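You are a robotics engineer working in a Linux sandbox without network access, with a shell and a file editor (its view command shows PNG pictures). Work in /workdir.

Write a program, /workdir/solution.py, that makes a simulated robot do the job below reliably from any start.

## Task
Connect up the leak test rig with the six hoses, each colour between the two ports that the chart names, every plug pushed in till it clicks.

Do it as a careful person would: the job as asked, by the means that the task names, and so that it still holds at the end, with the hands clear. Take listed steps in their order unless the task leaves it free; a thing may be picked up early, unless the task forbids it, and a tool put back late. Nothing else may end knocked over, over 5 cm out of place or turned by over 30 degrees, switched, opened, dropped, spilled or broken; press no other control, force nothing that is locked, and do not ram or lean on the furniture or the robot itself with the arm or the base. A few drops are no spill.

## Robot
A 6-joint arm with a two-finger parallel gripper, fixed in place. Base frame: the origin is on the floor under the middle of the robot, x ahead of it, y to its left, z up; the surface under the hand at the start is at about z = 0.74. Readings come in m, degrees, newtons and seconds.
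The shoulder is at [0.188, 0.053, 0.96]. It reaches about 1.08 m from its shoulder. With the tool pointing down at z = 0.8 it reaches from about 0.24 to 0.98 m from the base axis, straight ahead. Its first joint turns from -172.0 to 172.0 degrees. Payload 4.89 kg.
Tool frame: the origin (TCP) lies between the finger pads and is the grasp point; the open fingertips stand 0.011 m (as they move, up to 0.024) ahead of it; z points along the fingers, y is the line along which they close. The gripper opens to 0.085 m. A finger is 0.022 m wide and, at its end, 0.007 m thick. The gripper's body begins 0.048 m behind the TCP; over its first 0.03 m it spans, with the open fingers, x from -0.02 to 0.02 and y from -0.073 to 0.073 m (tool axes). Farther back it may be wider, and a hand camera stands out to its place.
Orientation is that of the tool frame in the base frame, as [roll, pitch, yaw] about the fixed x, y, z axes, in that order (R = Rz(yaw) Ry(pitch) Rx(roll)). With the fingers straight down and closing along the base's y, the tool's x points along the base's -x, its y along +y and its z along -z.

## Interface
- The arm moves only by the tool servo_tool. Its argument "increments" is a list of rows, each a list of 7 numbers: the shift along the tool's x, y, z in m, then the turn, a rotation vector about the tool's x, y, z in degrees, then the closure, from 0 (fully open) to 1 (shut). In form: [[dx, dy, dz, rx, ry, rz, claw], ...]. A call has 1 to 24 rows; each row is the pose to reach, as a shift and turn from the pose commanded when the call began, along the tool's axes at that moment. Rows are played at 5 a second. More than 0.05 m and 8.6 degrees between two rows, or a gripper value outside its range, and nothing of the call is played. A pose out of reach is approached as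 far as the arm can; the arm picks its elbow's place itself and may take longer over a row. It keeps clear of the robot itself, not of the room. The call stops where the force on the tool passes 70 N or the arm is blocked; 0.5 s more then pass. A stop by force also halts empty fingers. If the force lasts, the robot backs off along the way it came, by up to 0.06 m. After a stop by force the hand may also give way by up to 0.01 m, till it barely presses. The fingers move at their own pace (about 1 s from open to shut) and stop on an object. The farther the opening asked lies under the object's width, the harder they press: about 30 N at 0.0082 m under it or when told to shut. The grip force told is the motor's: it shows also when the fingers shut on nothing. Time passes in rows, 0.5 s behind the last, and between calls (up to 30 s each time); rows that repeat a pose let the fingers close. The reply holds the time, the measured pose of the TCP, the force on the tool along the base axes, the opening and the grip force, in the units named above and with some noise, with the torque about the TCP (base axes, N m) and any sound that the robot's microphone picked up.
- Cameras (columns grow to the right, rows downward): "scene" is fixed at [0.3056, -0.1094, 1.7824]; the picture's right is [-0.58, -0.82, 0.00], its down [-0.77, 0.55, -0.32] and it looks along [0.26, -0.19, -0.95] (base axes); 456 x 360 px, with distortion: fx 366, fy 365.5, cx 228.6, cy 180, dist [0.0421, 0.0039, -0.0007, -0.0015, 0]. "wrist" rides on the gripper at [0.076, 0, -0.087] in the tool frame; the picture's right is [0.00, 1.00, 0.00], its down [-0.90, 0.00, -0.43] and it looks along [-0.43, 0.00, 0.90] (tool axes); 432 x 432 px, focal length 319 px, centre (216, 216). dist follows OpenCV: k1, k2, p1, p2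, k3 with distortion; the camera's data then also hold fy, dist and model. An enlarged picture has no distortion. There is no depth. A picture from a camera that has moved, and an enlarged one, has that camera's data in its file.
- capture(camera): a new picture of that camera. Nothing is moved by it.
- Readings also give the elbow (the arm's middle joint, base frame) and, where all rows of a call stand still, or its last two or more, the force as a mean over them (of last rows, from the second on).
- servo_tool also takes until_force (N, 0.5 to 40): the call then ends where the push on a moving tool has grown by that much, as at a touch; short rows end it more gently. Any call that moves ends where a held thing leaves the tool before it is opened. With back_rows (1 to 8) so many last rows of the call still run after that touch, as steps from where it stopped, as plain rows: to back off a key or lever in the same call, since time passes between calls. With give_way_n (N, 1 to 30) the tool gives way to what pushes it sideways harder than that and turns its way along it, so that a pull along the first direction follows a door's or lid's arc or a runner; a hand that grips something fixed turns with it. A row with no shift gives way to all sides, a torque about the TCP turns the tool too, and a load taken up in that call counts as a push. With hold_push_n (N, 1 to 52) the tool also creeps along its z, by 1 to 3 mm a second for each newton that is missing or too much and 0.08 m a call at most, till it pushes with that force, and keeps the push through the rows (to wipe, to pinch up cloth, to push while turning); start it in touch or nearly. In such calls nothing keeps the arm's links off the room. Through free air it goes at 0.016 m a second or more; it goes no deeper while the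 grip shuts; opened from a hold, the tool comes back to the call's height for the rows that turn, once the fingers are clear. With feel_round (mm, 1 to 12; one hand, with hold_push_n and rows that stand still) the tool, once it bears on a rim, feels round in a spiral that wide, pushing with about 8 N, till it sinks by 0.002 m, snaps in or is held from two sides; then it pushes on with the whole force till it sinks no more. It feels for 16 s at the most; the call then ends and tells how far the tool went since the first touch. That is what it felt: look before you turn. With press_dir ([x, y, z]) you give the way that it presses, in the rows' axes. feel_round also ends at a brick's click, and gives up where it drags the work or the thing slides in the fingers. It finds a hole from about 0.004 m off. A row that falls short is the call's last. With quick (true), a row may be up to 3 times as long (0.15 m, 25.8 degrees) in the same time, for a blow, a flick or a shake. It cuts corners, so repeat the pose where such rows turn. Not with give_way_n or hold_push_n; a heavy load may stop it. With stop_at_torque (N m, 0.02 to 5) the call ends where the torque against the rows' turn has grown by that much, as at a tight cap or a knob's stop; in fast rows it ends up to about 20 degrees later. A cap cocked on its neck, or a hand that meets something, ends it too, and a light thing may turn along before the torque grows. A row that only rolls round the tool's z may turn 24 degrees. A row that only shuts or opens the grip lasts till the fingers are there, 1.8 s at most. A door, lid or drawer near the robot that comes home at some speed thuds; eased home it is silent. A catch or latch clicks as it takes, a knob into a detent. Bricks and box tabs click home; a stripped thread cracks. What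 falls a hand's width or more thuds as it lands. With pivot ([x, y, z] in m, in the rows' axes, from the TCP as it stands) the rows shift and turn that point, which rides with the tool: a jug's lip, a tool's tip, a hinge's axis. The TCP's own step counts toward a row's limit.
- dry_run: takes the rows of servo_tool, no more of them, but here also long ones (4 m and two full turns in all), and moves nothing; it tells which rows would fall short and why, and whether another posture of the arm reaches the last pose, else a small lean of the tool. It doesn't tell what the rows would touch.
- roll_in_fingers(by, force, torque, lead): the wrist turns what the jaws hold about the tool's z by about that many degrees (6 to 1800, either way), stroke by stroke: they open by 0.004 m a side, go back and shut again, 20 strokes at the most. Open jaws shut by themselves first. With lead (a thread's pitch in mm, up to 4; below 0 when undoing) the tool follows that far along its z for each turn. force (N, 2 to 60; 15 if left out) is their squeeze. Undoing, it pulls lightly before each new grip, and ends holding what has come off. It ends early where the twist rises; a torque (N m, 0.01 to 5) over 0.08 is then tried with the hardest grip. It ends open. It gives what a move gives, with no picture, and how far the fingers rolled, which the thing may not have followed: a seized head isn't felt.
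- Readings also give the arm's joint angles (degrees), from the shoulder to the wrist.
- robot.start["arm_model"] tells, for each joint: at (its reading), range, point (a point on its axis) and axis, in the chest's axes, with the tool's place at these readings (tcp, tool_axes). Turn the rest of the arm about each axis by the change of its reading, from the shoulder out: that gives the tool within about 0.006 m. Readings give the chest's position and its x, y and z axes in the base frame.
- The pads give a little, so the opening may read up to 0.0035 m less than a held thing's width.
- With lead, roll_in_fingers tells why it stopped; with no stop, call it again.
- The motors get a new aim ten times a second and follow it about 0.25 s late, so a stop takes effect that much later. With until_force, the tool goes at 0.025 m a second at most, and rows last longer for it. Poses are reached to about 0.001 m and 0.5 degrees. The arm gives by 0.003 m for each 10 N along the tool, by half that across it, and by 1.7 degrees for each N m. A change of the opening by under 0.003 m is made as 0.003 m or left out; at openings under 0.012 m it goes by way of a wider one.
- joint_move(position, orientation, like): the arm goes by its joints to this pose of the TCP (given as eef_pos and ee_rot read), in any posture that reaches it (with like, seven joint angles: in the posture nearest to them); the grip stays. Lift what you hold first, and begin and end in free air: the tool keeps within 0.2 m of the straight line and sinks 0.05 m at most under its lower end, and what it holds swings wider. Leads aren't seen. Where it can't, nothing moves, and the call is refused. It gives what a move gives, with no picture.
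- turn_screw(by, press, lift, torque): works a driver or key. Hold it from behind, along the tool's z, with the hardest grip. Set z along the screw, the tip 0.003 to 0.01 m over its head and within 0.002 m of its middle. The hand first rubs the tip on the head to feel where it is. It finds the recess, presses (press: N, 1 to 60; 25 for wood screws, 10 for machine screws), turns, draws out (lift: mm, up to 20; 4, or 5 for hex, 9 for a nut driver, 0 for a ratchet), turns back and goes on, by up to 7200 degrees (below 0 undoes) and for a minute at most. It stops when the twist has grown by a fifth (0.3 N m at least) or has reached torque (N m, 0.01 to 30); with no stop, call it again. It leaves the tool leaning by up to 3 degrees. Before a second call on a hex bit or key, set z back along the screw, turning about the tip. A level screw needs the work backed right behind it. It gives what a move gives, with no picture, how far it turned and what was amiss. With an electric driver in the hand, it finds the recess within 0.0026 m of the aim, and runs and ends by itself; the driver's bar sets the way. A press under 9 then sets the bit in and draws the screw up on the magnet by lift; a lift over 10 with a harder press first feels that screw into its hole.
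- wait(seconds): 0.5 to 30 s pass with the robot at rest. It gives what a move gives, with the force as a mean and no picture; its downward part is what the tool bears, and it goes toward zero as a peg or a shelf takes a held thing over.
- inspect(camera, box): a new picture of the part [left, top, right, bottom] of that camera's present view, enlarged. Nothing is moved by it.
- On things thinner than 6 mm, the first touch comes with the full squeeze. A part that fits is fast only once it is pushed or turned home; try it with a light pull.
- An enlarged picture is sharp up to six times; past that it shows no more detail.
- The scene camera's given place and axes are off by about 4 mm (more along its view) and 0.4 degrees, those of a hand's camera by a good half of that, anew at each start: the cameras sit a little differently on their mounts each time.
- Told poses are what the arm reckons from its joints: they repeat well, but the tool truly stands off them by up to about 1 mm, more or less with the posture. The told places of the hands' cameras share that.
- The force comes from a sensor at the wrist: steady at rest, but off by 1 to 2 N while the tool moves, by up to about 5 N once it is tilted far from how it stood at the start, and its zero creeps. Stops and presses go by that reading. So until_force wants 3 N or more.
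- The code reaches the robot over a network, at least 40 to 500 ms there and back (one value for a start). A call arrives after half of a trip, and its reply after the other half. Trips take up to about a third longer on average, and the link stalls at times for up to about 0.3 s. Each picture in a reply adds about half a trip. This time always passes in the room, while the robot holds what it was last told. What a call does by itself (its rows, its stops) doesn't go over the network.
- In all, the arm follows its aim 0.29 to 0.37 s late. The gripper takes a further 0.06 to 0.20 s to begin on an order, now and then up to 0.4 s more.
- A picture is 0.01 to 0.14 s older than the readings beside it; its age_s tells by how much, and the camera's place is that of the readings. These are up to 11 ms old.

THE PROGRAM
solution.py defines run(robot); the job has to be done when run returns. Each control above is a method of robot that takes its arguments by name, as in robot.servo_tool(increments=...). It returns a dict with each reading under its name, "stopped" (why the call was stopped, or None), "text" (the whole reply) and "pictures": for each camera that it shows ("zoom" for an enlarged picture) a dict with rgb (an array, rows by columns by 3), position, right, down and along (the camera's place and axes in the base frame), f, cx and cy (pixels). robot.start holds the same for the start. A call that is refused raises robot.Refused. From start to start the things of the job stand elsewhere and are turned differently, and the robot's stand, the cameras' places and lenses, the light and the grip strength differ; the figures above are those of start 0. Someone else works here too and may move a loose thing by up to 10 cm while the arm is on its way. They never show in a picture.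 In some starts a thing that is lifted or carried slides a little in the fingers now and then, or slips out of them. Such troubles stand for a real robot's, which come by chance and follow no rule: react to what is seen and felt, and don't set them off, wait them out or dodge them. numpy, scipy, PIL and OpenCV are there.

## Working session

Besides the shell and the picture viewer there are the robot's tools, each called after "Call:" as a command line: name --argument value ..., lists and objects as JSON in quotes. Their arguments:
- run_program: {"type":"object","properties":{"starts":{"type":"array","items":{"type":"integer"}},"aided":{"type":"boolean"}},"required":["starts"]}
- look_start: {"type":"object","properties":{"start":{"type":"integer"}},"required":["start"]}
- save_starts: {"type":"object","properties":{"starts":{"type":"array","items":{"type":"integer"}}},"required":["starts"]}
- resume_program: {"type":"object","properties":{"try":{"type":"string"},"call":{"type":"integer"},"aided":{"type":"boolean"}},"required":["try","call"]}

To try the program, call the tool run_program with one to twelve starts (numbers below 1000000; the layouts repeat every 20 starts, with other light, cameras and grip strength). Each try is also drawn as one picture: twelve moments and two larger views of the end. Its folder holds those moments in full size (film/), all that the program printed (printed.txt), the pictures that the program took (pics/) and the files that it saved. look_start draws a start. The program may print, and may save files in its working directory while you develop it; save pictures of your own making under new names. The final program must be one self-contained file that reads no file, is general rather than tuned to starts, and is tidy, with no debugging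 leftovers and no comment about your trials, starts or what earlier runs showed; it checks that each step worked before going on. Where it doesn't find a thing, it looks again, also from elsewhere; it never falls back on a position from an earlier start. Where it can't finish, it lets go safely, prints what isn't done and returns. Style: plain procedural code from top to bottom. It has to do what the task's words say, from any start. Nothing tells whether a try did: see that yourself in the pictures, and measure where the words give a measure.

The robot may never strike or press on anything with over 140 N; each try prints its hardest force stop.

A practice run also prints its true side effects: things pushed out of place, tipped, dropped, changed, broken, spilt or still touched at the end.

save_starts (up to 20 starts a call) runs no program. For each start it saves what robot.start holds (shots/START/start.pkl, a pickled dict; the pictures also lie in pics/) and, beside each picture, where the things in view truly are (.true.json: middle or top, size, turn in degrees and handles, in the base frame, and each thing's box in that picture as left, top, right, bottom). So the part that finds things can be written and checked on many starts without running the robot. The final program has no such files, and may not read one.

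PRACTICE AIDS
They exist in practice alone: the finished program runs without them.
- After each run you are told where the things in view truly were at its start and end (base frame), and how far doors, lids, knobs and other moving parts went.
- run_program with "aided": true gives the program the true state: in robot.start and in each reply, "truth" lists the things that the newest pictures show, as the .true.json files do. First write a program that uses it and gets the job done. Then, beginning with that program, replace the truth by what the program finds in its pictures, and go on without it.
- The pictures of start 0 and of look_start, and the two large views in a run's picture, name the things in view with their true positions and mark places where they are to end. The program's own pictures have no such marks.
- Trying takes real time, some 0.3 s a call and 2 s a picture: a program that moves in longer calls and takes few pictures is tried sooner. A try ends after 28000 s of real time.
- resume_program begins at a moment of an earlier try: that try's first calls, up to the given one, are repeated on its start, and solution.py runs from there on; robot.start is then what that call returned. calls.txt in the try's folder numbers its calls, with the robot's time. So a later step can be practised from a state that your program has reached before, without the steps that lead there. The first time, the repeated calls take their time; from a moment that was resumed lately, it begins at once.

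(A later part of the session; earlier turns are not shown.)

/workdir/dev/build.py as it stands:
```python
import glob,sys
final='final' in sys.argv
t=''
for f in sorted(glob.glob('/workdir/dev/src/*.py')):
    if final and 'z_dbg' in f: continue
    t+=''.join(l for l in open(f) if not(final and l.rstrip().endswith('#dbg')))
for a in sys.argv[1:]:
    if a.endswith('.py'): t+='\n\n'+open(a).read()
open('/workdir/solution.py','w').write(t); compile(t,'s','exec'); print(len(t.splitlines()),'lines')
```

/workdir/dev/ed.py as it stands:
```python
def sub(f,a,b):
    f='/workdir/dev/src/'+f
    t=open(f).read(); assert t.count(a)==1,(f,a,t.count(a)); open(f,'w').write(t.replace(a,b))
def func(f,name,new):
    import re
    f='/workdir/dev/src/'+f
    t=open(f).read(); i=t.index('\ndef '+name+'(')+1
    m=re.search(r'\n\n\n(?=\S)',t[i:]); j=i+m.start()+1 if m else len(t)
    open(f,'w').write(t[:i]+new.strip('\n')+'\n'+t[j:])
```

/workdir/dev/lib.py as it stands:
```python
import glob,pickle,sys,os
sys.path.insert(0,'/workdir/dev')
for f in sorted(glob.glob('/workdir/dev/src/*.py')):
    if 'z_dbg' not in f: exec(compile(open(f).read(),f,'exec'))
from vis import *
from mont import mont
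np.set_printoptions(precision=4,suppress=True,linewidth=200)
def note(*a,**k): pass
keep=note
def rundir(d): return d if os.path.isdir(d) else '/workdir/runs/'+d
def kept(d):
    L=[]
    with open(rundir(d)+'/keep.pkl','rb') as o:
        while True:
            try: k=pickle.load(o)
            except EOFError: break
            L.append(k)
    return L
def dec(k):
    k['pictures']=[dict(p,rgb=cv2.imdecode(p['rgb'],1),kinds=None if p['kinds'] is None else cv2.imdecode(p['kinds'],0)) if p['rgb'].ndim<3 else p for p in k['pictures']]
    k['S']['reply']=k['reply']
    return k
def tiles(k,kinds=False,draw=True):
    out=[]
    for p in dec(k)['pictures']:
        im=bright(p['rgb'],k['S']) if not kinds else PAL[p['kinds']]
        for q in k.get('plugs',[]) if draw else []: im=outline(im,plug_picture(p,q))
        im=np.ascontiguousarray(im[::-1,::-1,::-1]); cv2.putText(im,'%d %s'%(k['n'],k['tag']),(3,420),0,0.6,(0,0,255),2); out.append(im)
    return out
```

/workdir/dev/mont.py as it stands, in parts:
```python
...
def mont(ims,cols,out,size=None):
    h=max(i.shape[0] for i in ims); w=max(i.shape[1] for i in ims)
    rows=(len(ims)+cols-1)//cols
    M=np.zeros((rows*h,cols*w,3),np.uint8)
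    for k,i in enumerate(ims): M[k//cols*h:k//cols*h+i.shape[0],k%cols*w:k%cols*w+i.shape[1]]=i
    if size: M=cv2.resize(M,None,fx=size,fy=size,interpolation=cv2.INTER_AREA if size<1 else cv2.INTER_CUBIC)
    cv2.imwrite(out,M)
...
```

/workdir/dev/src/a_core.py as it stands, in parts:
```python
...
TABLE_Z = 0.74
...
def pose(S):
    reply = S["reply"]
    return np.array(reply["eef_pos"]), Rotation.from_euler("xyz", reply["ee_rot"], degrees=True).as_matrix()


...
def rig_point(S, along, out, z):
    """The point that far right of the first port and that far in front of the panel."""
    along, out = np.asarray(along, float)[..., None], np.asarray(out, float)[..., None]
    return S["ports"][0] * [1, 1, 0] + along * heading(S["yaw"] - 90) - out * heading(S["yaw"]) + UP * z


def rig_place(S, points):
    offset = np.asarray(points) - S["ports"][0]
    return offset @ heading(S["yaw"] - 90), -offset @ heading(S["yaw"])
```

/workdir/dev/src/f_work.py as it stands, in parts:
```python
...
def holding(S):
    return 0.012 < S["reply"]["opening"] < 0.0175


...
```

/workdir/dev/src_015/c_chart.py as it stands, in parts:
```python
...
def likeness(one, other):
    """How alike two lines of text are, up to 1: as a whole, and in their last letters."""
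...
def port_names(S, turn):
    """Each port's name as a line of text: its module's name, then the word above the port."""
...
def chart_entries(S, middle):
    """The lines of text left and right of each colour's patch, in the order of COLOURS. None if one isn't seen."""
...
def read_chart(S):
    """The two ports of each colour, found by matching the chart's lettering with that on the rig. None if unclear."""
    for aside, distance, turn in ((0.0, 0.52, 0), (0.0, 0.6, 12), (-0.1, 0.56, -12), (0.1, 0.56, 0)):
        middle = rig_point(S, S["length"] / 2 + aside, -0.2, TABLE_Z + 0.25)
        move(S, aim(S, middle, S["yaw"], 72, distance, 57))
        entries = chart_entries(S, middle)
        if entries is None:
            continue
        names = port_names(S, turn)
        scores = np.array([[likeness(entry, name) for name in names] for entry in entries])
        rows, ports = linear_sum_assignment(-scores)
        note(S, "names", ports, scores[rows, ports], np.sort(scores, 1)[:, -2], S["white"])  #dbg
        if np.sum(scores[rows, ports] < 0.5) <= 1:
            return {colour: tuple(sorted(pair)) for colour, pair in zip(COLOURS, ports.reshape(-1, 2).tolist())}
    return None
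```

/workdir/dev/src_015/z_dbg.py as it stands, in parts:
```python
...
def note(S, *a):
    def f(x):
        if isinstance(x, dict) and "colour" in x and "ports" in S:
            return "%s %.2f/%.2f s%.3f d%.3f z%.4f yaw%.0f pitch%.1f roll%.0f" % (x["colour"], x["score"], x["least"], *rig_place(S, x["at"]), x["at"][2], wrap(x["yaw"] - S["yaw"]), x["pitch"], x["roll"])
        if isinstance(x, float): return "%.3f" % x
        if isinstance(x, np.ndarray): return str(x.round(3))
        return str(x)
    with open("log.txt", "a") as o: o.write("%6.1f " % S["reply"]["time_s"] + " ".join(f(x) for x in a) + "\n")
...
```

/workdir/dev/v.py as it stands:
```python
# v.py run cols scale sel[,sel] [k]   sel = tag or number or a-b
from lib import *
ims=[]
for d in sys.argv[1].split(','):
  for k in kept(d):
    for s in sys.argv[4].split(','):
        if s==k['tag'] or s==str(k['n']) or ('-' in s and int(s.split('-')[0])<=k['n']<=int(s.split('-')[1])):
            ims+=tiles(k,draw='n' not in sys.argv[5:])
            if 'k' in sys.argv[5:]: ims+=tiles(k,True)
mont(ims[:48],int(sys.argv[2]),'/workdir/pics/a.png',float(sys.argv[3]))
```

View /workdir/pics/a.png

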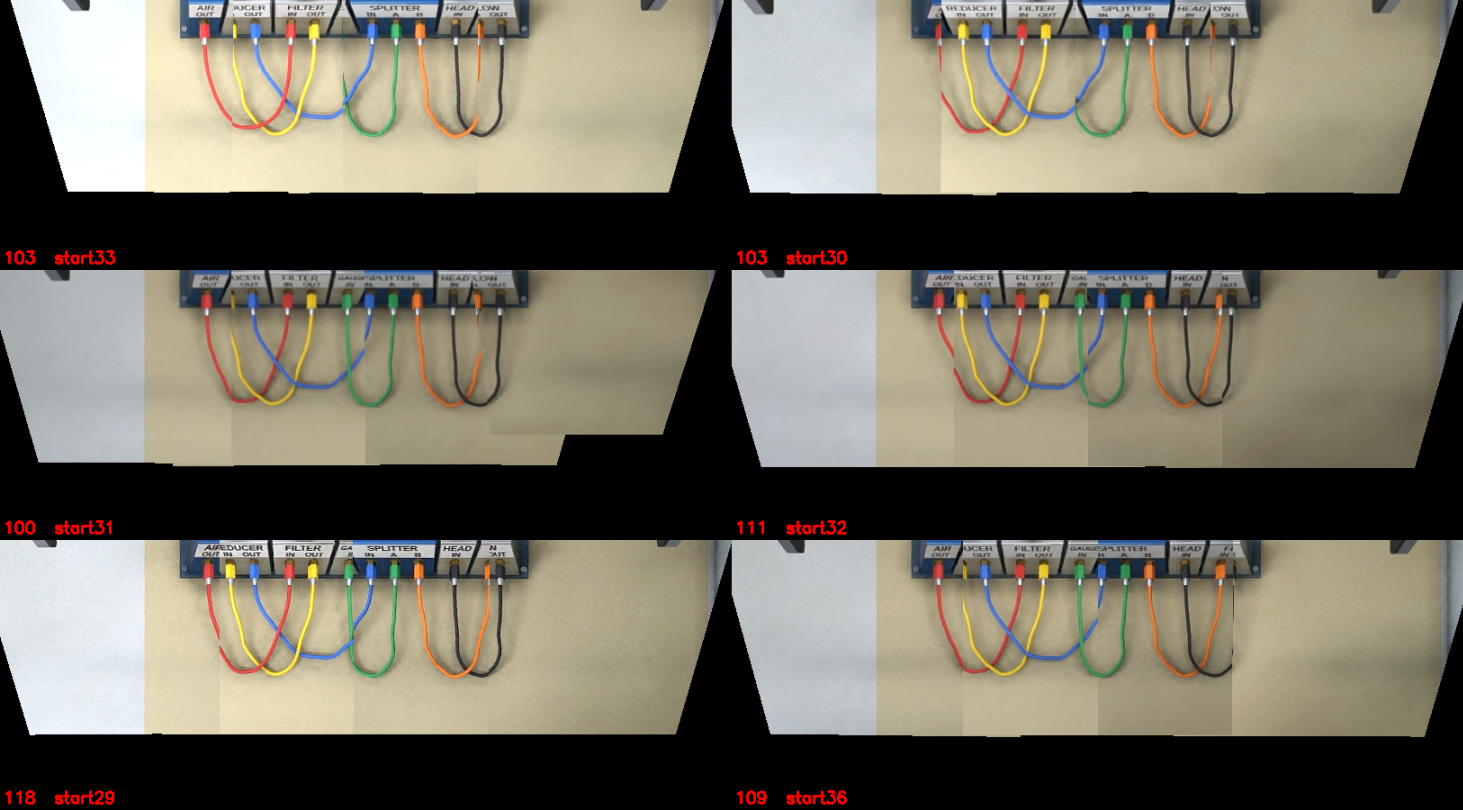

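```bash
cd /workdir/runs; grep -n "names" 017_start30/log.txt; grep -n -B12 -A6 "left the to" 017_start36/log.txt | cut -c1-200; grep -n -B8 -A3 "left the to" 017_start33/log.txt | cut -c1-200; cd ../dev; python3 v.py 017_start30 7 0.5 label,entry,chart n
```

```text
42:  49.4 names [ 0  3  8 10  4  1  7  5  2  6 11  9] [0.939 0.936 0.586 0.861 0.954 0.821 0.875 0.977 0.812 0.902 0.879 0.951] [0.054 0.56  0.535 0.508 0.551 0.627 0.321 0.525 0.289 0.507 0.411 0.478] [228. 217. 204.]
826-1497.9 grip cost 0.000
827-1501.6    mv 6 {} [0.7866, 0.2948, 0.8467] [-1.0, -0.6, 0.8] 0.023  
828-1501.6    keep 83 above
829-1501.6 above black 0.94/0.93 s-0.173 d0.020 z0.7467 yaw-5 pitch-1.5 roll122
830-1501.6 grip cost 0.000
831-1506.3    mv 3 {'until_force': 6} [0.7866, 0.2943, 0.7963] [-0.7, -0.2, 0.7] 0.023  
832-1507.7    mv 1 {'until_force': 5} [0.7884, 0.2938, 0.7845] [-0.9, -0.6, 0.9] 0.023  
833-1510.6    mv 10 {'until_force': 4} [0.7931, 0.2938, 0.7674] [-0.9, -0.9, 1.2] 0.023  
834-1510.6 down [ 0.171 -0.17   0.168]
835-1512.3    mv 2 {} [0.7931, 0.2938, 0.7675] [-0.7, -0.9, 0.9] 0.016  
836-1512.3 shut 0.016 31.500
837-1512.3 LAND 9 [0.46 0.18]
838:1515.1    mv 4 {'until_force': 7} [0.7856, 0.294, 0.8159] [-0.6, -0.7, 0.0] 0.000 stopped in row 2: the held thing left the tool; th 
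839-1515.1 FAILED
840-1517.0    mv 2 {} [0.7856, 0.294, 0.8159] [-1.0, -0.6, -0.3] 0.023  
841-1519.1    mv 6 {} [0.7459, 0.295, 0.9399] [-0.7, -0.3, 0.0] 0.023  
842-1521.2    mv 6 {} [0.6709, 0.1887, 1.0486] [-0.4, 0.0, -0.3] 0.085  
843-1524.2    mv 7 {} [0.6693, -0.0506, 1.048] [-0.6, 0.4, -0.1] 0.085  
844-1527.1    mv 7 {} [0.67, -0.2901, 1.0483] [-0.8, -0.1, -0.1] 0.085  
--
863-1563.6    mv 3 {'until_force': 6} [0.7813, 0.2957, 0.7965] [-0.6, -1.0, 0.5] 0.023  
864-1565.0    mv 1 {'until_force': 5} [0.7846, 0.2953, 0.7842] [-0.7, -0.4, 0.9] 0.023  
865-1567.9    mv 10 {'until_force': 4} [0.7888, 0.2951, 0.7677] [-0.7, -0.5, 1.0] 0.023  
866-1567.9 down [ 0.269 -0.022  0.453]
867-1569.7    mv 2 {} [0.7888, 0.2951, 0.7678] [-0.6, -0.5, 1.0] 0.017  
868-1569.7 shut 0.017 32.200
869-1569.7 LAND 9 [0.54 0.2 ]
870-1573.6    mv 4 {'until_force': 7} [0.7821, 0.2961, 0.8371] [-0.8, -0.5, -0.7] 0.016  
871-1585.4    mv 8 {'until_force': 7} [0.6732, 0.2946, 1.0807] [-1.0, -0.8, -0.6] 0.016  
872-1590.3    mv 20 {} [0.6393, -0.1037, 1.0822] [-0.8, -0.1, 0.1] 0.016  
873-1595.0    mv 19 {} [0.6115, -0.4221, 1.0837] [-0.9, 0.1, 0.2] 0.016  
874-1599.2    mv 16 {} [0.6128, -0.4205, 0.8606] [-0.7, -0.7, 0.9] 0.016  
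875:1601.6    mv 12 {} [0.7149, -0.3425, 0.8527] [-1.1, -0.4, 0.3] 0.000 stopped in row 9: the held thing left the tool; th 
876-1601.6 FAILED
877-1603.4    mv 2 {} [0.715, -0.3422, 0.8525] [-1.2, -1.0, 0.2] 0.023  
878-1605.3    mv 5 {} [0.6743, -0.3422, 0.9404] [-0.7, -0.5, 0.2] 0.023  
879-1607.4    mv 6 {} [0.6713, -0.489, 1.048] [-0.4, 0.1, -0.5] 0.085  
880-1610.2    mv 7 {} [0.6701, -0.2498, 1.0486] [-0.2, -0.2, -0.4] 0.085  
881-1613.0    mv 7 {} [0.6713, -0.0102, 1.0491] [0.1, -0.8, -0.7] 0.085  
106- 243.4    mv 10 {'until_force': 4} [0.5063, 0.5612, 0.7679] [0.7, 0.0, 0.3] 0.023  
107- 243.4 down [-0.05  -0.291  0.298]
108- 245.1    mv 2 {} [0.5063, 0.5612, 0.768] [0.6, 0.0, 0.4] 0.016  
109- 245.1 shut 0.016 42.900
110- 245.1 LAND 11 [0.52 0.18]
111- 249.0    mv 4 {'until_force': 7} [0.4994, 0.5488, 0.8343] [0.3, 0.3, -0.7] 0.016  
112- 260.5    mv 8 {'until_force': 7} [0.4377, 0.5013, 1.0817] [0.9, 0.7, -0.8] 0.016  
113- 262.5    mv 6 {} [0.4397, 0.4417, 1.0809] [0.8, 0.8, -0.4] 0.016  
114: 266.3    mv 16 {} [0.4398, 0.4415, 0.8608] [1.0, 1.3, 0.6] 0.000 stopped in row 16: the held thing left the tool; t thud
115- 266.3 FAILED
116- 267.9    mv 2 {} [0.4398, 0.4416, 0.8609] [0.6, 0.9, 0.2] 0.023  
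117- 269.8    mv 5 {} [0.4063, 0.4077, 0.9402] [0.9, 0.8, 0.1] 0.023  Traceback (most recent call last):
  File "/workdir/dev/v.py", line 8, in <module>
    ims+=tiles(k,draw='n' not in sys.argv[5:])
         ~~~~~^^^^^^^^^^^^^^^^^^^^^^^^^^^^^^^^
  File "/workdir/dev/lib.py", line 26, in tiles
    im=bright(p['rgb'],k['S']) if not kinds else PAL[p['kinds']]
       ~~~~~~^^^^^^^^^^^^^^^^^
  File "/workdir/dev/vis.py", line 7, in bright
    def bright(rgb,S): return np.clip(rgb/S['white']*230,0,255).astype(np.uint8)
                                          ~^^^^^^^^^
KeyError: 'white'
```

View /workdir/pics/a.png

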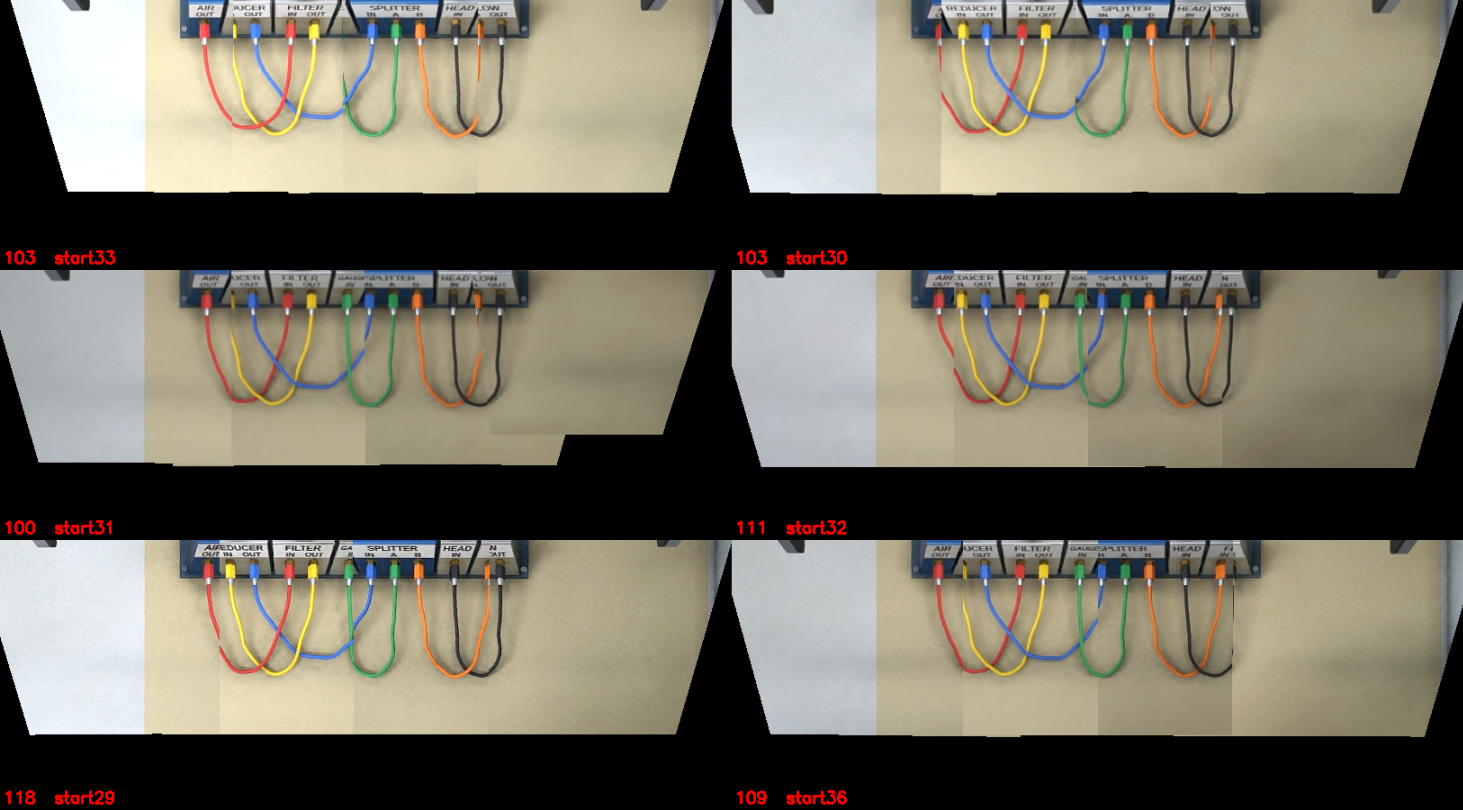

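```bash
cd /workdir/dev; cat t8.py; cat mont.py vis.py
```

```text
from lib import *
import lib,load
np.set_printoptions(precision=2)
ims=[]
for d in load.RUNS:
    L=load.survey(d); S=pickle.load(open(f'/workdir/runs/{d}/cal.pkl','rb')); S['length']=rig_place(S,S['ports'][-1])[0]
    labs=[calibrated(p,S['mount']) for p in L if p['tag']=='lab']; pic=calibrated([p for p in L if p['tag']=='chart'][0],S['mount'])
    def look(S,t,w): return pic if t[2]>0.84 else min(labs,key=lambda p:np.linalg.norm(project(p,t)-216))
    lib.move=lambda *a,**k:0; lib.aim=lambda *a:0; lib.look=look
    T=chart_entries(S,rig_point(S, S["length"] / 2 , -0.2, TABLE_Z + 0.25))
    names=port_names(S,0)
    scores = np.array([[likeness(text, name) for name in names] for text in T])
    e,p=linear_sum_assignment(-scores); print(d[4:],p,scores[e,p],'%.2f'%(scores[e,p]-np.sort(scores,1)[:,-2]).min())
    o=np.zeros((370,600,3),np.uint8)
    for i in range(12):
        o[i*30:i*30+24,:T[i].shape[1]]=T[i][:,:300,None]*255; n=names[p[i]][:,:300]; o[i*30:i*30+24,300:300+n.shape[1]]=n[...,None]*255
    ims.append(o)
mont([ims[i] for i in (0,4,8,12)],4,'/workdir/pics/a.png',0.6)
import sys,cv2,numpy as np
def mont(ims,cols,out,size=None):
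    h=max(i.shape[0] for i in ims); w=max(i.shape[1] for i in ims)
    rows=(len(ims)+cols-1)//cols
    M=np.zeros((rows*h,cols*w,3),np.uint8)
    for k,i in enumerate(ims): M[k//cols*h:k//cols*h+i.shape[0],k%cols*w:k%cols*w+i.shape[1]]=i
    if size: M=cv2.resize(M,None,fx=size,fy=size,interpolation=cv2.INTER_AREA if size<1 else cv2.INTER_CUBIC)
    cv2.imwrite(out,M)
if __name__=='__main__':
    ims=[]
    for f in sys.argv[3:]:
        i=cv2.imread(f); cv2.putText(i,f.split('/')[-1][:-4],(3,14),0,0.5,(255,0,255),1); ims.append(i)
    mont(ims,int(sys.argv[2]),sys.argv[1])
import numpy as np,cv2
PAL=np.array([[220,30,30],[255,130,0],[240,230,0],[0,170,60],[30,60,255],[0,0,0],[150,100,20],[220,220,255],[128,128,110],[90,0,90]],np.uint8)
def outline(rgb,drawn,col=(255,0,255)):
    o=rgb.copy()
    e=cv2.morphologyEx(drawn,cv2.MORPH_GRADIENT,np.ones((2,2),np.uint8))>0
    o[e]=col; return o
def bright(rgb,S): return np.clip(rgb/S['white']*230,0,255).astype(np.uint8)
```

```bash
cd /workdir/dev; cat > t11.py <<'E'
# replay chart reading from kept pictures
from lib import *
import lib
np.set_printoptions(precision=2)
ims=[]
for d in sys.argv[1].split(','):
    K=[dec(k) for k in kept(d) if k['tag'] in('chart','entry','label')][:20]
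    S=K[0]['S']; Q=[k['pictures'][0] for k in K]; raw=list(Q)
    lib.move=lambda *a,**k:0; lib.aim=lambda *a:0; lib.look=lambda *a:Q.pop(0)
    T=chart_entries(S,rig_point(S, S["length"] / 2 , -0.2, TABLE_Z + 0.25))
    names=port_names(S,0)
    scores = np.array([[likeness(text, name) for name in names] for text in T])
    e,p=linear_sum_assignment(-scores); print(d[4:],p,scores[e,p],'%.2f'%(scores[e,p]-np.sort(scores,1)[:,-2]).min())
    o=np.zeros((370,600,3),np.uint8)
    for i in range(12):
        o[i*30:i*30+24,:T[i].shape[1]]=T[i][:,:300,None]*255; n=names[p[i]][:,:300]; o[i*30:i*30+24,300:300+n.shape[1]]=n[...,None]*255
    ims.append(o)
mont(ims[:6],2,'/workdir/pics/a.png',1.0)
mont([p['rgb'][::-1,::-1,::-1] for p in raw],7,'/workdir/pics/b.png',0.5)
E
python3 t11.py 017_start33,017_start31,017_start32,017_start30
```

```text
start33 [ 0  3  8 10  4  1  7  5  2  6 11  9] [0.92 0.85 0.69 0.77 0.85 0.86 0.8  0.89 0.92 0.75 0.89 0.91] 0.22
start31 [ 0  3  8 10  4  1  7  5  2  6 11  9] [0.97 0.9  0.62 0.88 0.88 0.84 0.85 0.97 0.85 0.84 0.89 0.95] 0.17
start32 [ 0  3  8 10  4  1  7  5  2  6 11  9] [0.91 0.91 0.81 0.91 0.92 0.86 0.85 0.96 0.93 0.87 0.84 0.94] 0.23
start30 [ 0  3  8 10  4  1  7  5  2  6 11  9] [0.94 0.94 0.59 0.86 0.91 0.81 0.88 0.98 0.85 0.9  0.88 0.95] 0.05
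```

View /workdir/pics/a.png

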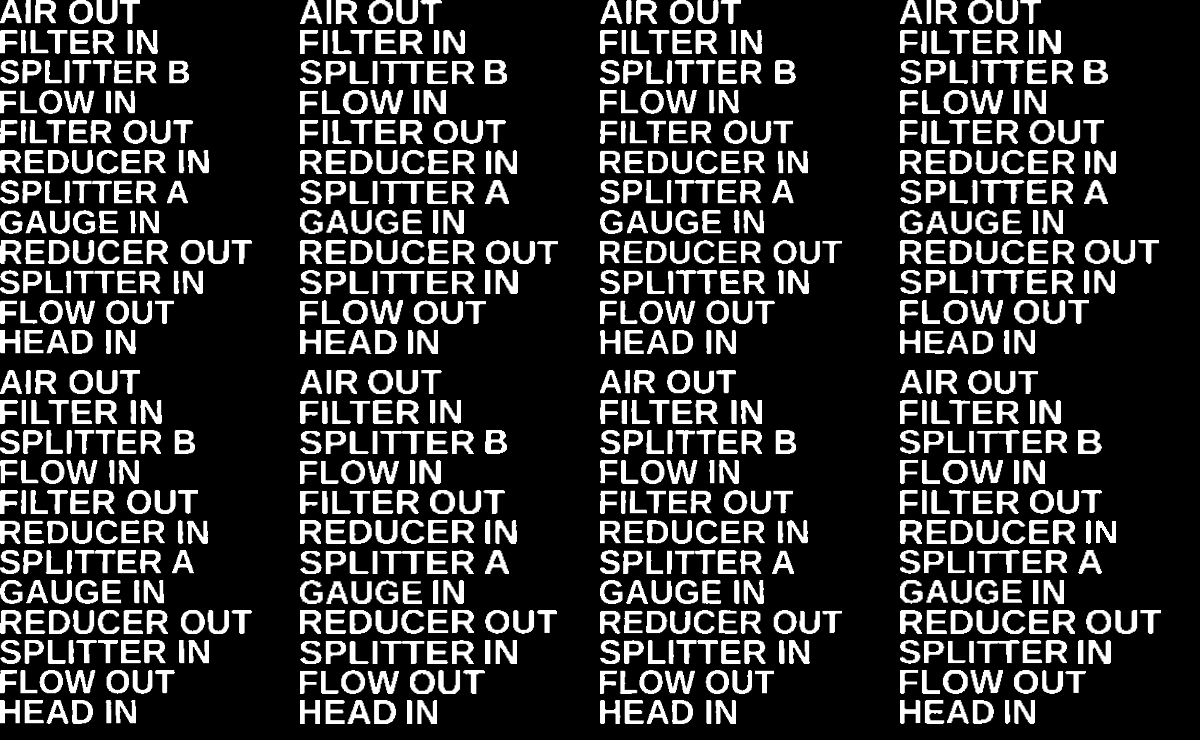

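View /workdir/pics/b.png

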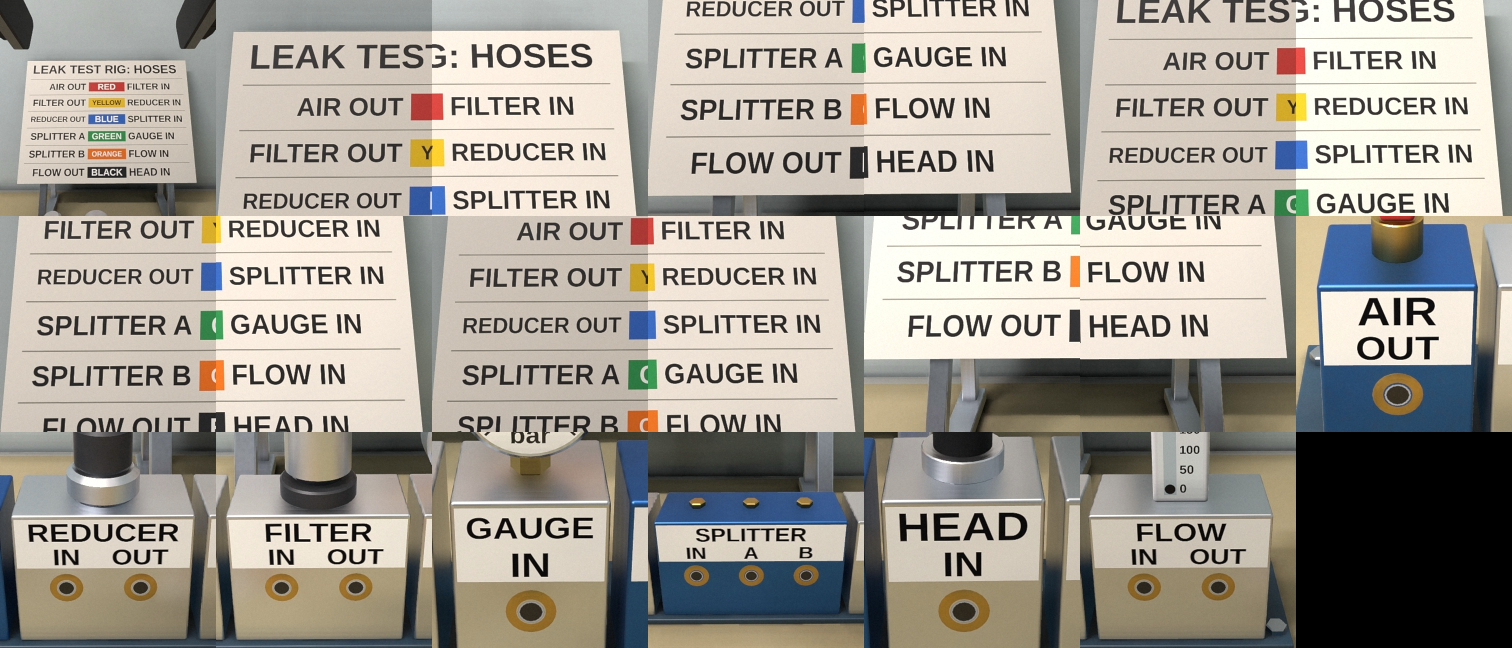

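```bash
cd /workdir/dev; python3 - <<'E'
from ed import *
func('c_chart.py','likeness','''
def difference(one, other):
    """How unlike two lines of text are when their columns are paired off, from left to right, in the best way."""
    one, other = (cv2.GaussianBlur(np.pad(line, ((0, 0), (3, 3))), (0, 0), 1.5).T for line in (one, other))
    gaps = ((one[:, None] - other[None]) ** 2).mean(2)
    total = np.r_[0.0, np.full(len(other) - 1, np.inf)]
    for row in gaps[1:]:
        skipping = np.r_[np.inf, np.inf, total[:-2] + row[1:-1]]
        total = row + np.minimum(np.minimum(total, skipping) + 0.02, np.r_[np.inf, total[:-1]])
    return min(total[-1], len(one)) / len(one)
''')
E
sed -i 's/likeness(text, name)/-100*difference(text, name)/' t11.py t8.py; python3 t11.py 017_start33,017_start31,017_start32,017_start30,017_start29,017_start36,016_start8,016_start15,016_start7,016_start13,016_start2,016_start4; python3 t8.py
```

```text
start33 [ 0  3  8 10  4  1  7  5  2  6 11  9] [-0.48 -0.51 -0.92 -0.65 -0.59 -0.8  -0.72 -0.6  -0.47 -0.61 -0.39 -0.49] 1.57
start31 [ 0  3  8 10  4  1  7  5  2  6 11  9] [-0.33 -0.41 -0.68 -0.67 -0.71 -0.71 -0.6  -0.4  -0.82 -0.54 -0.56 -0.38] 1.54
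start32 [ 0  3  8 10  4  1  7  5  2  6 11  9] [-0.42 -0.62 -0.8  -0.58 -0.53 -0.67 -0.86 -0.69 -0.52 -0.8  -0.64 -0.41] 1.61
start30 [ 0  3  8 10  4  1  7  5  2  6 11  9] [-0.43 -0.51 -0.72 -0.49 -0.58 -0.65 -0.57 -0.59 -0.75 -0.66 -0.54 -0.39] 1.61
start29 [ 0  3  8 10  4  1  7  5  2  6 11  9] [-0.45 -0.5  -0.67 -0.49 -0.68 -0.57 -0.68 -0.52 -0.67 -0.92 -0.46 -0.54] 1.58
start36 [ 0  3  8 10  4  1  7  5  2  6 11  9] [-0.69 -0.5  -0.58 -0.52 -0.57 -0.64 -0.81 -0.58 -0.66 -0.36 -0.5  -0.37] 1.55
start8 [ 0  3  8 10  4  1  7  5  2  6 11  9] [-0.38 -0.47 -0.52 -0.38 -0.59 -0.58 -0.45 -0.64 -0.75 -0.76 -0.69 -0.48] 1.68
start15 [ 0  3  8 10  4  1  7  5  2  6 11  9] [-0.47 -0.56 -0.63 -0.77 -0.72 -0.84 -0.53 -0.66 -0.87 -0.38 -0.43 -0.46] 1.53
start7 [ 0  3  8 10  4  1  7  5  2  6 11  9] [-0.54 -0.49 -0.81 -0.49 -0.73 -0.66 -0.59 -0.8  -0.38 -0.78 -0.56 -0.48] 1.50
start13 [ 0  3  8 10  4  1  7  5  2  6 11  9] [-0.6  -0.41 -0.68 -0.56 -0.58 -0.68 -0.74 -0.76 -0.64 -0.73 -0.51 -0.43] 1.55
start2 [ 0  3  8 10  4  1  7  5  2  6 11  9] [-0.34 -0.45 -0.77 -0.51 -0.6  -0.59 -0.6  -0.48 -0.75 -0.68 -0.44 -0.42] 1.61
start4 [ 0  3  8 10  4  1  7  5  2  6 11  9] [-0.54 -0.39 -0.87 -0.48 -0.52 -0.73 -0.92 -0.64 -0.66 -1.   -0.6  -0.5 ] 1.61
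start0 [ 0  3  8 10  4  1  7  5  2  6 11  9] [-0.51 -0.52 -0.72 -0.47 -0.73 -0.7  -0.63 -0.58 -0.8  -0.54 -0.51 -0.43] 1.65
start2 [ 0  3  8 10  4  1  7  5  2  6 11  9] [-0.82 -0.72 -1.05 -0.78 -1.35 -0.83 -0.88 -0.57 -1.98 -0.92 -0.59 -0.6 ] 1.53
start4 [ 0  3  8 10  4  1  7  5  2  6 11  9] [-0.48 -0.8  -0.82 -0.56 -1.08 -0.73 -0.66 -0.61 -0.74 -0.77 -0.61 -0.55] 1.51
start5 [ 0  3  8 10  4  1  7  5  2  6 11  9] [-0.86 -1.   -0.87 -0.66 -1.11 -1.05 -0.64 -0.9  -0.8  -0.79 -0.77 -0.42] 1.46
start6 [ 0  3  8 10  4  1  7  5  2  6 11  9] [-0.94 -0.94 -0.71 -0.57 -0.73 -0.73 -0.65 -0.61 -1.1  -0.66 -0.53 -0.85] 1.61
start8 [ 0  3  8 10  4  1  7  5  2  6 11  9] [-0.58 -1.04 -0.68 -0.69 -1.26 -0.39 -0.7  -0.73 -0.72 -0.57 -0.77 -1.02] 1.68
start13 [ 0  3  8 10  4  1  7  5  2  6 11  9] [-0.55 -0.94 -1.31 -1.27 -1.11 -0.79 -1.25 -0.64 -0.82 -0.86 -0.71 -0.77] 1.64
start1 [ 0  3  8 10  4  1  7  5  2  6 11  9] [-0.74 -1.01 -0.89 -0.76 -1.13 -0.61 -0.69 -0.83 -1.04 -0.95 -0.68 -0.75] 1.46
start3 [ 0  3  8 10  4  1  7  5  2  6 11  9] [-0.66 -0.9  -1.05 -0.64 -1.29 -1.12 -1.04 -0.86 -1.35 -0.69 -0.78 -0.57] 1.66
start10 [ 0  3  8 10  4  1  7  5  2  6 11  9] [-0.67 -0.71 -0.58 -0.65 -0.84 -0.83 -0.57 -0.76 -0.84 -0.56 -0.48 -0.49] 1.56
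start14 [ 0  3  8 10  4  1  7  5  2  6 11  9] [-1.46 -1.58 -1.35 -0.74 -2.19 -1.23 -1.31 -0.98 -2.31 -1.33 -0.86 -0.63] 1.39
start15 [ 0  3  8 10  4  1  7  5  2  6 11  9] [-0.46 -0.75 -0.91 -0.45 -0.74 -0.57 -1.11 -1.1  -0.72 -1.11 -0.6  -0.52] 1.67
start18 [ 0  3  8 10  4  1  7  5  2  6 11  9] [-1.17 -2.97 -1.46 -0.73 -2.47 -1.24 -1.21 -0.92 -1.79 -1.19 -0.49 -0.74] 1.47
```

```bash
cd /workdir/dev; python3 - <<'E'
from ed import *
sub('c_chart.py','''        scores = np.array([[likeness(entry, name) for name in names] for entry in entries])
        rows, ports = linear_sum_assignment(-scores)
        note(S, "names", ports, scores[rows, ports], np.sort(scores, 1)[:, -2], S["white"])  #dbg
        if np.sum(scores[rows, ports] < 0.5) <= 1:
''','''        differences = np.array([[difference(entry, name) for name in names] for entry in entries])
        rows, ports = linear_sum_assignment(differences)
        note(S, "names", ports, -100 * differences[rows, ports], -100 * np.sort(differences, 1)[:, 1], S["white"])  #dbg
        if np.sum((differences[rows, ports] > 0.04) | (differences.argmin(1) != ports)) <= 1:
''')
E
cat > x3.py <<'E'
_move = move
_rng = np.random.default_rng()
def move(S, *targets, **options):
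    p, R = pose(S)
    q, Q = targets[-1]
    if S["opening"] == 0 and holding(S) and max(p[2], q[2]) > 0.83 and len(S["jobs"]) < 40 and _rng.random() < 0.1:
        k = _rng.uniform(0.2, 1.0)
        turn = Rotation.from_matrix(R.T @ Q).as_rotvec()
        _move(S, (p + (q - p) * k, R @ Rotation.from_rotvec(turn * k).as_matrix()), **options)
        note(S, "INJECT", np.round(rig_place(S, pose(S)[0]), 2), "%.2f" % (pose(S)[0][2] - TABLE_Z))
        S["opening"] = 0.035
        _move(S, pose(S), rest=4)
        S["opening"] = 0.0
        _move(S, pose(S))
        return False
    return _move(S, *targets, **options)
E
python3 build.py x3.py
```

```text
1332 lines
```

Call:
run_program --starts '[20,21,23,25,26,37]' --aided true

```text
start 20: the program ran to its end; ended at 2889 s after 1406 calls; force stops 0; side effects: none; picture: runs/018_start20/film.png
truly, at the start (base frame, m): red hose middle [0.57, -0.072, 0.744]; red hose plug middle [0.662, -0.011, 0.747], turned -73.0 degrees; red hose plug middle [0.681, -0.072, 0.747], turned -73.0 degrees; yellow hose middle [0.568, -0.357, 0.744]; yellow hose plug middle [0.653, -0.286, 0.747], turned -67.0 degrees; yellow hose plug middle [0.678, -0.344, 0.747], turned -67.0 degrees; blue hose middle [0.549, 0.024, 0.744]; blue hose plug middle [0.624, 0.105, 0.747], turned -60.0 degrees; blue hose plug middle [0.656, 0.05, 0.747], turned -60.0 degrees; green hose middle [0.504, -0.162, 0.744]; green hose plug middle [0.613, -0.176, 0.747], turned -114.0 degrees; green hose plug middle [0.587, -0.234, 0.747], turned -114.0 degrees; orange hose middle [0.51, -0.62, 0.744]; orange hose plug middle [0.587, -0.541, 0.747], turned -61.0 degrees; orange hose plug middle [0.617, -0.597, 0.747], turned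 -61.0 degrees; black hose middle [0.58, -0.486, 0.744]
truly, at the end (base frame, m): red hose middle [0.607, -0.057, 0.766]; red hose plug middle [0.707, 0.019, 0.78], turned -89.0 degrees; red hose plug middle [0.707, -0.134, 0.78], turned -91.0 degrees; yellow hose middle [0.605, -0.104, 0.766]; yellow hose plug middle [0.707, -0.039, 0.78], turned -89.0 degrees; yellow hose plug middle [0.706, -0.172, 0.779], turned -90.0 degrees; blue hose middle [0.615, -0.182, 0.77]; blue hose plug middle [0.707, -0.077, 0.78], turned -88.0 degrees; blue hose plug middle [0.707, -0.288, 0.78], turned -91.0 degrees; green hose middle [0.604, -0.278, 0.767]; green hose plug middle [0.708, -0.231, 0.78], turned -90.0 degrees; green hose plug middle [0.708, -0.327, 0.78], turned -90.0 degrees; orange hose middle [0.606, -0.421, 0.763]; orange hose plug middle [0.708, -0.365, 0.78], turned -90.0 degrees; orange hose plug middle [0.708, -0.481, 0.78], turned -90.0 degrees; black hose middle [0.604, -0.469, 0.767]
All six hoses are connected as the chart says.
31 pppppfpccccccccc-fcccccccpccccc

start 21: the program ran to its end; ended at 2667 s after 1486 calls; force stops 0; side effects: none; picture: runs/018_start21/film.png
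truly, at the start (base frame, m): red hose middle [0.291, 0.677, 0.744]; red hose plug middle [0.389, 0.728, 0.747], turned -79.0 degrees; red hose plug middle [0.4, 0.665, 0.747], turned -79.0 degrees; yellow hose middle [0.422, 0.537, 0.744]; yellow hose plug middle [0.505, 0.605, 0.747], turned -70.0 degrees; yellow hose plug middle [0.535, 0.548, 0.747], turned -68.0 degrees; blue hose middle [0.148, 0.707, 0.744]; blue hose plug middle [0.219, 0.791, 0.747], turned -57.0 degrees; blue hose plug middle [0.254, 0.737, 0.747], turned -57.0 degrees; green hose middle [0.334, 0.554, 0.746]; green hose plug middle [0.43, 0.606, 0.747], turned -77.0 degrees; green hose plug middle [0.441, 0.553, 0.748], turned -74.0 degrees; orange hose middle [0.52, 0.277, 0.744]; orange hose plug middle [0.557, 0.381, 0.747], turned -37.0 degrees; orange hose plug middle [0.608, 0.342, 0.747], turned -37.0 degrees; black hose middle [0.571, 0.374, 0.75]
truly, at the end (base frame, m): red hose middle [0.33, 0.67, 0.768]; red hose plug middle [0.346, 0.796, 0.78], turned -44.0 degrees; red hose plug middle [0.454, 0.688, 0.78], turned -46.0 degrees; yellow hose middle [0.363, 0.634, 0.764]; yellow hose plug middle [0.386, 0.754, 0.78], turned -43.0 degrees; yellow hose plug middle [0.481, 0.661, 0.78], turned -46.0 degrees; blue hose middle [0.423, 0.588, 0.768]; blue hose plug middle [0.413, 0.727, 0.78], turned -43.0 degrees; blue hose plug middle [0.562, 0.579, 0.78], turned -48.0 degrees; green hose middle [0.484, 0.512, 0.765]; green hose plug middle [0.522, 0.619, 0.78], turned -44.0 degrees; green hose plug middle [0.59, 0.552, 0.78], turned -45.0 degrees; orange hose middle [0.586, 0.41, 0.77]; orange hose plug middle [0.617, 0.525, 0.78], turned -44.0 degrees; orange hose plug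 middle [0.699, 0.443, 0.78], turned -45.0 degrees; black hose middle [0.618, 0.377, 0.77]
All six hoses are connected as the chart says.
36 pfcccccpcccpccfccccccccffccccfc--fcc

start 23: the program ran to its end; ended at 3345 s after 1679 calls; force stops 0; side effects: none; picture: runs/018_start23/film.png
truly, at the start (base frame, m): red hose middle [0.586, -0.345, 0.75]; red hose plug middle [0.68, -0.384, 0.748], turned 80.0 degrees; red hose plug middle [0.668, -0.406, 0.748], turned 41.0 degrees; yellow hose middle [0.423, -0.434, 0.744]; yellow hose plug middle [0.516, -0.493, 0.747], turned -139.0 degrees; yellow hose plug middle [0.468, -0.535, 0.747], turned -139.0 degrees; blue hose middle [0.692, -0.23, 0.744]; blue hose plug middle [0.8, -0.261, 0.747], turned -122.0 degrees; blue hose plug middle [0.762, -0.312, 0.747], turned -121.0 degrees; green hose middle [0.577, -0.366, 0.744]; green hose plug middle [0.656, -0.443, 0.747], turned -152.0 degrees; green hose plug middle [0.6, -0.474, 0.747], turned -151.0 degrees; orange hose middle [0.235, -0.605, 0.744]; orange hose plug middle [0.336, -0.65, 0.747], turned -131.0 degrees; orange hose plug middle [0.294, -0.698, 0.747], turned -131.0 degrees; black hose middle [0.349, -0.533, 0.744]
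truly, at the end (base frame, m): red hose middle [0.671, -0.329, 0.773]; red hose plug middle [0.688, -0.454, 0.78], turned 44.0 degrees; red hose plug middle [0.796, -0.345, 0.78], turned 46.0 degrees; yellow hose middle [0.636, -0.363, 0.765]; yellow hose plug middle [0.755, -0.386, 0.78], turned -134.0 degrees; yellow hose plug middle [0.661, -0.481, 0.78], turned -135.0 degrees; blue hose middle [0.588, -0.423, 0.767]; blue hose plug middle [0.728, -0.413, 0.78], turned -133.0 degrees; blue hose plug middle [0.579, -0.562, 0.78], turned -137.0 degrees; green hose middle [0.511, -0.484, 0.764]; green hose plug middle [0.619, -0.522, 0.779], turned -135.0 degrees; green hose plug middle [0.552, -0.59, 0.78], turned -135.0 degrees; orange hose middle [0.411, -0.586, 0.766]; orange hose plug middle [0.525, -0.617, 0.78], turned -134.0 degrees; orange hose plug middle [0.443, -0.699, 0.78], turned -135.0 degrees; black hose middle [0.375, -0.62, 0.764]
All six hoses are connected as the chart says.
41 ppcccccccfccccccccpf-p--ccffcc-fpcccccccc

start 25: the program ran to its end; ended at 3844 s after 1749 calls; force stops 0; side effects: none; picture: runs/018_start25/film.png
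truly, at the start (base frame, m): red hose middle [0.496, 0.065, 0.744]; red hose plug middle [0.599, 0.108, 0.747], turned -85.0 degrees; red hose plug middle [0.604, 0.043, 0.747], turned -85.0 degrees; yellow hose middle [0.556, -0.19, 0.744]; yellow hose plug middle [0.647, -0.13, 0.747], turned -73.0 degrees; yellow hose plug middle [0.666, -0.191, 0.747], turned -73.0 degrees; blue hose middle [0.601, 0.281, 0.744]; blue hose plug middle [0.711, 0.279, 0.747], turned -108.0 degrees; blue hose plug middle [0.691, 0.218, 0.747], turned -108.0 degrees; green hose middle [0.577, 0.05, 0.746]; green hose plug middle [0.682, 0.034, 0.747], turned -116.0 degrees; green hose plug middle [0.668, -0.008, 0.747], turned -106.0 degrees; orange hose middle [0.611, -0.469, 0.744]; orange hose plug middle [0.682, -0.385, 0.747], turned -57.0 degrees; orange hose plug middle [0.717, -0.439, 0.747], turned -57.0 degrees; black hose middle [0.526, -0.323, 0.744]
truly, at the end (base frame, m): red hose middle [0.608, 0.094, 0.766]; red hose plug middle [0.707, 0.169, 0.78], turned -89.0 degrees; red hose plug middle [0.707, 0.016, 0.78], turned -92.0 degrees; yellow hose middle [0.606, 0.046, 0.766]; yellow hose plug middle [0.707, 0.111, 0.78], turned -90.0 degrees; yellow hose plug middle [0.707, -0.022, 0.78], turned -91.0 degrees; blue hose middle [0.615, -0.032, 0.769]; blue hose plug middle [0.707, 0.073, 0.78], turned -88.0 degrees; blue hose plug middle [0.707, -0.138, 0.78], turned -91.0 degrees; green hose middle [0.603, -0.128, 0.768]; green hose plug middle [0.707, -0.081, 0.78], turned -90.0 degrees; green hose plug middle [0.707, -0.177, 0.78], turned -91.0 degrees; orange hose middle [0.605, -0.27, 0.762]; orange hose plug middle [0.708, -0.215, 0.78], turned -90.0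 degrees; orange hose plug middle [0.707, -0.33, 0.779], turned -91.0 degrees; black hose middle [0.604, -0.32, 0.768]
All six hoses are connected as the chart says.
42 pcccccccccccccccppppccccccffcc-pccfc--fccc

start 26: the program ran to its end; ended at 2089 s after 1130 calls; force stops 0; side effects: none; picture: runs/018_start26/film.png
truly, at the start (base frame, m): red hose middle [0.658, 0.0, 0.744]; red hose plug middle [0.763, 0.044, 0.747], turned -90.0 degrees; red hose plug middle [0.763, -0.02, 0.747], turned -90.0 degrees; yellow hose middle [0.664, -0.242, 0.744]; yellow hose plug middle [0.773, -0.222, 0.747], turned -97.0 degrees; yellow hose plug middle [0.765, -0.286, 0.747], turned -97.0 degrees; blue hose middle [0.548, 0.079, 0.744]; blue hose plug middle [0.655, 0.103, 0.747], turned -94.0 degrees; blue hose plug middle [0.651, 0.039, 0.747], turned -94.0 degrees; green hose middle [0.614, -0.12, 0.744]; green hose plug middle [0.716, -0.08, 0.747], turned -86.0 degrees; green hose plug middle [0.721, -0.143, 0.747], turned -85.0 degrees; orange hose middle [0.539, -0.408, 0.746]; orange hose plug middle [0.647, -0.383, 0.748], turned -93.0 degrees; orange hose plug middle [0.643, -0.446, 0.747], turned -94.0 degrees; black hose middle [0.646, -0.37, 0.748]
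truly, at the end (base frame, m): red hose middle [0.709, -0.014, 0.765]; red hose plug middle [0.807, 0.069, 0.78], turned -89.0 degrees; red hose plug middle [0.807, -0.085, 0.78], turned -91.0 degrees; yellow hose middle [0.706, -0.054, 0.766]; yellow hose plug middle [0.807, 0.011, 0.78], turned -90.0 degrees; yellow hose plug middle [0.807, -0.122, 0.78], turned -91.0 degrees; blue hose middle [0.715, -0.132, 0.769]; blue hose plug middle [0.807, -0.028, 0.78], turned -88.0 degrees; blue hose plug middle [0.807, -0.238, 0.78], turned -92.0 degrees; green hose middle [0.703, -0.228, 0.768]; green hose plug middle [0.807, -0.181, 0.78], turned -90.0 degrees; green hose plug middle [0.807, -0.277, 0.78], turned -91.0 degrees; orange hose middle [0.705, -0.371, 0.764]; orange hose plug middle [0.807, -0.315, 0.78], turned -89.0 degrees; orange hose plug middle [0.807, -0.43, 0.78], turned -91.0 degrees; black hose middle [0.707, -0.434, 0.769]
All six hoses are connected as the chart says.
23 pppcccccccpppccccccccfc

start 37: the program ran to its end; ended at 3012 s after 1444 calls; force stops 0; side effects: none; picture: runs/018_start37/film.png
truly, at the start (base frame, m): red hose middle [0.621, -0.055, 0.744]; red hose plug middle [0.719, 0.0, 0.747], turned -76.0 degrees; red hose plug middle [0.729, -0.063, 0.747], turned -77.0 degrees; yellow hose middle [0.586, -0.297, 0.745]; yellow hose plug middle [0.694, -0.268, 0.747], turned -105.0 degrees; yellow hose plug middle [0.678, -0.33, 0.747], turned -105.0 degrees; blue hose middle [0.621, 0.045, 0.744]; blue hose plug middle [0.702, 0.116, 0.747], turned -67.0 degrees; blue hose plug middle [0.732, 0.06, 0.747], turned -66.0 degrees; green hose middle [0.627, -0.191, 0.744]; green hose plug middle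 [0.717, -0.128, 0.747], turned -72.0 degrees; green hose plug middle [0.737, -0.189, 0.747], turned -72.0 degrees; orange hose middle [0.523, -0.466, 0.744]; orange hose plug middle [0.63, -0.438, 0.747], turned -92.0 degrees; orange hose plug middle [0.627, -0.502, 0.747], turned -92.0 degrees; black hose middle [0.497, -0.317, 0.746]
truly, at the end (base frame, m): red hose middle [0.658, -0.056, 0.765]; red hose plug middle [0.757, 0.019, 0.78], turned -89.0 degrees; red hose plug middle [0.757, -0.134, 0.78], turned -92.0 degrees; yellow hose middle [0.659, -0.119, 0.766]; yellow hose plug middle [0.757, -0.039, 0.78], turned -89.0 degrees; yellow hose plug middle [0.757, -0.172, 0.78], turned -91.0 degrees; blue hose middle [0.664, -0.182, 0.769]; blue hose plug middle [0.757, -0.078, 0.78], turned -87.0 degrees; blue hose plug middle [0.757, -0.288, 0.78], turned -92.0 degrees; green hose middle [0.654, -0.277, 0.768]; green hose plug middle [0.757, -0.231, 0.78], turned -90.0 degrees; green hose plug middle [0.758, -0.326, 0.78], turned -91.0 degrees; orange hose middle [0.655, -0.421, 0.766]; orange hose plug middle [0.758, -0.365, 0.78], turned -90.0 degrees; orange hose plug middle [0.758, -0.481, 0.78], turned -90.0 degrees; black hose middle [0.654, -0.47, 0.767]
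All six hoses are connected as the chart says.
32 ppcccccc--p-fpccpcccccccccpcccfc
```

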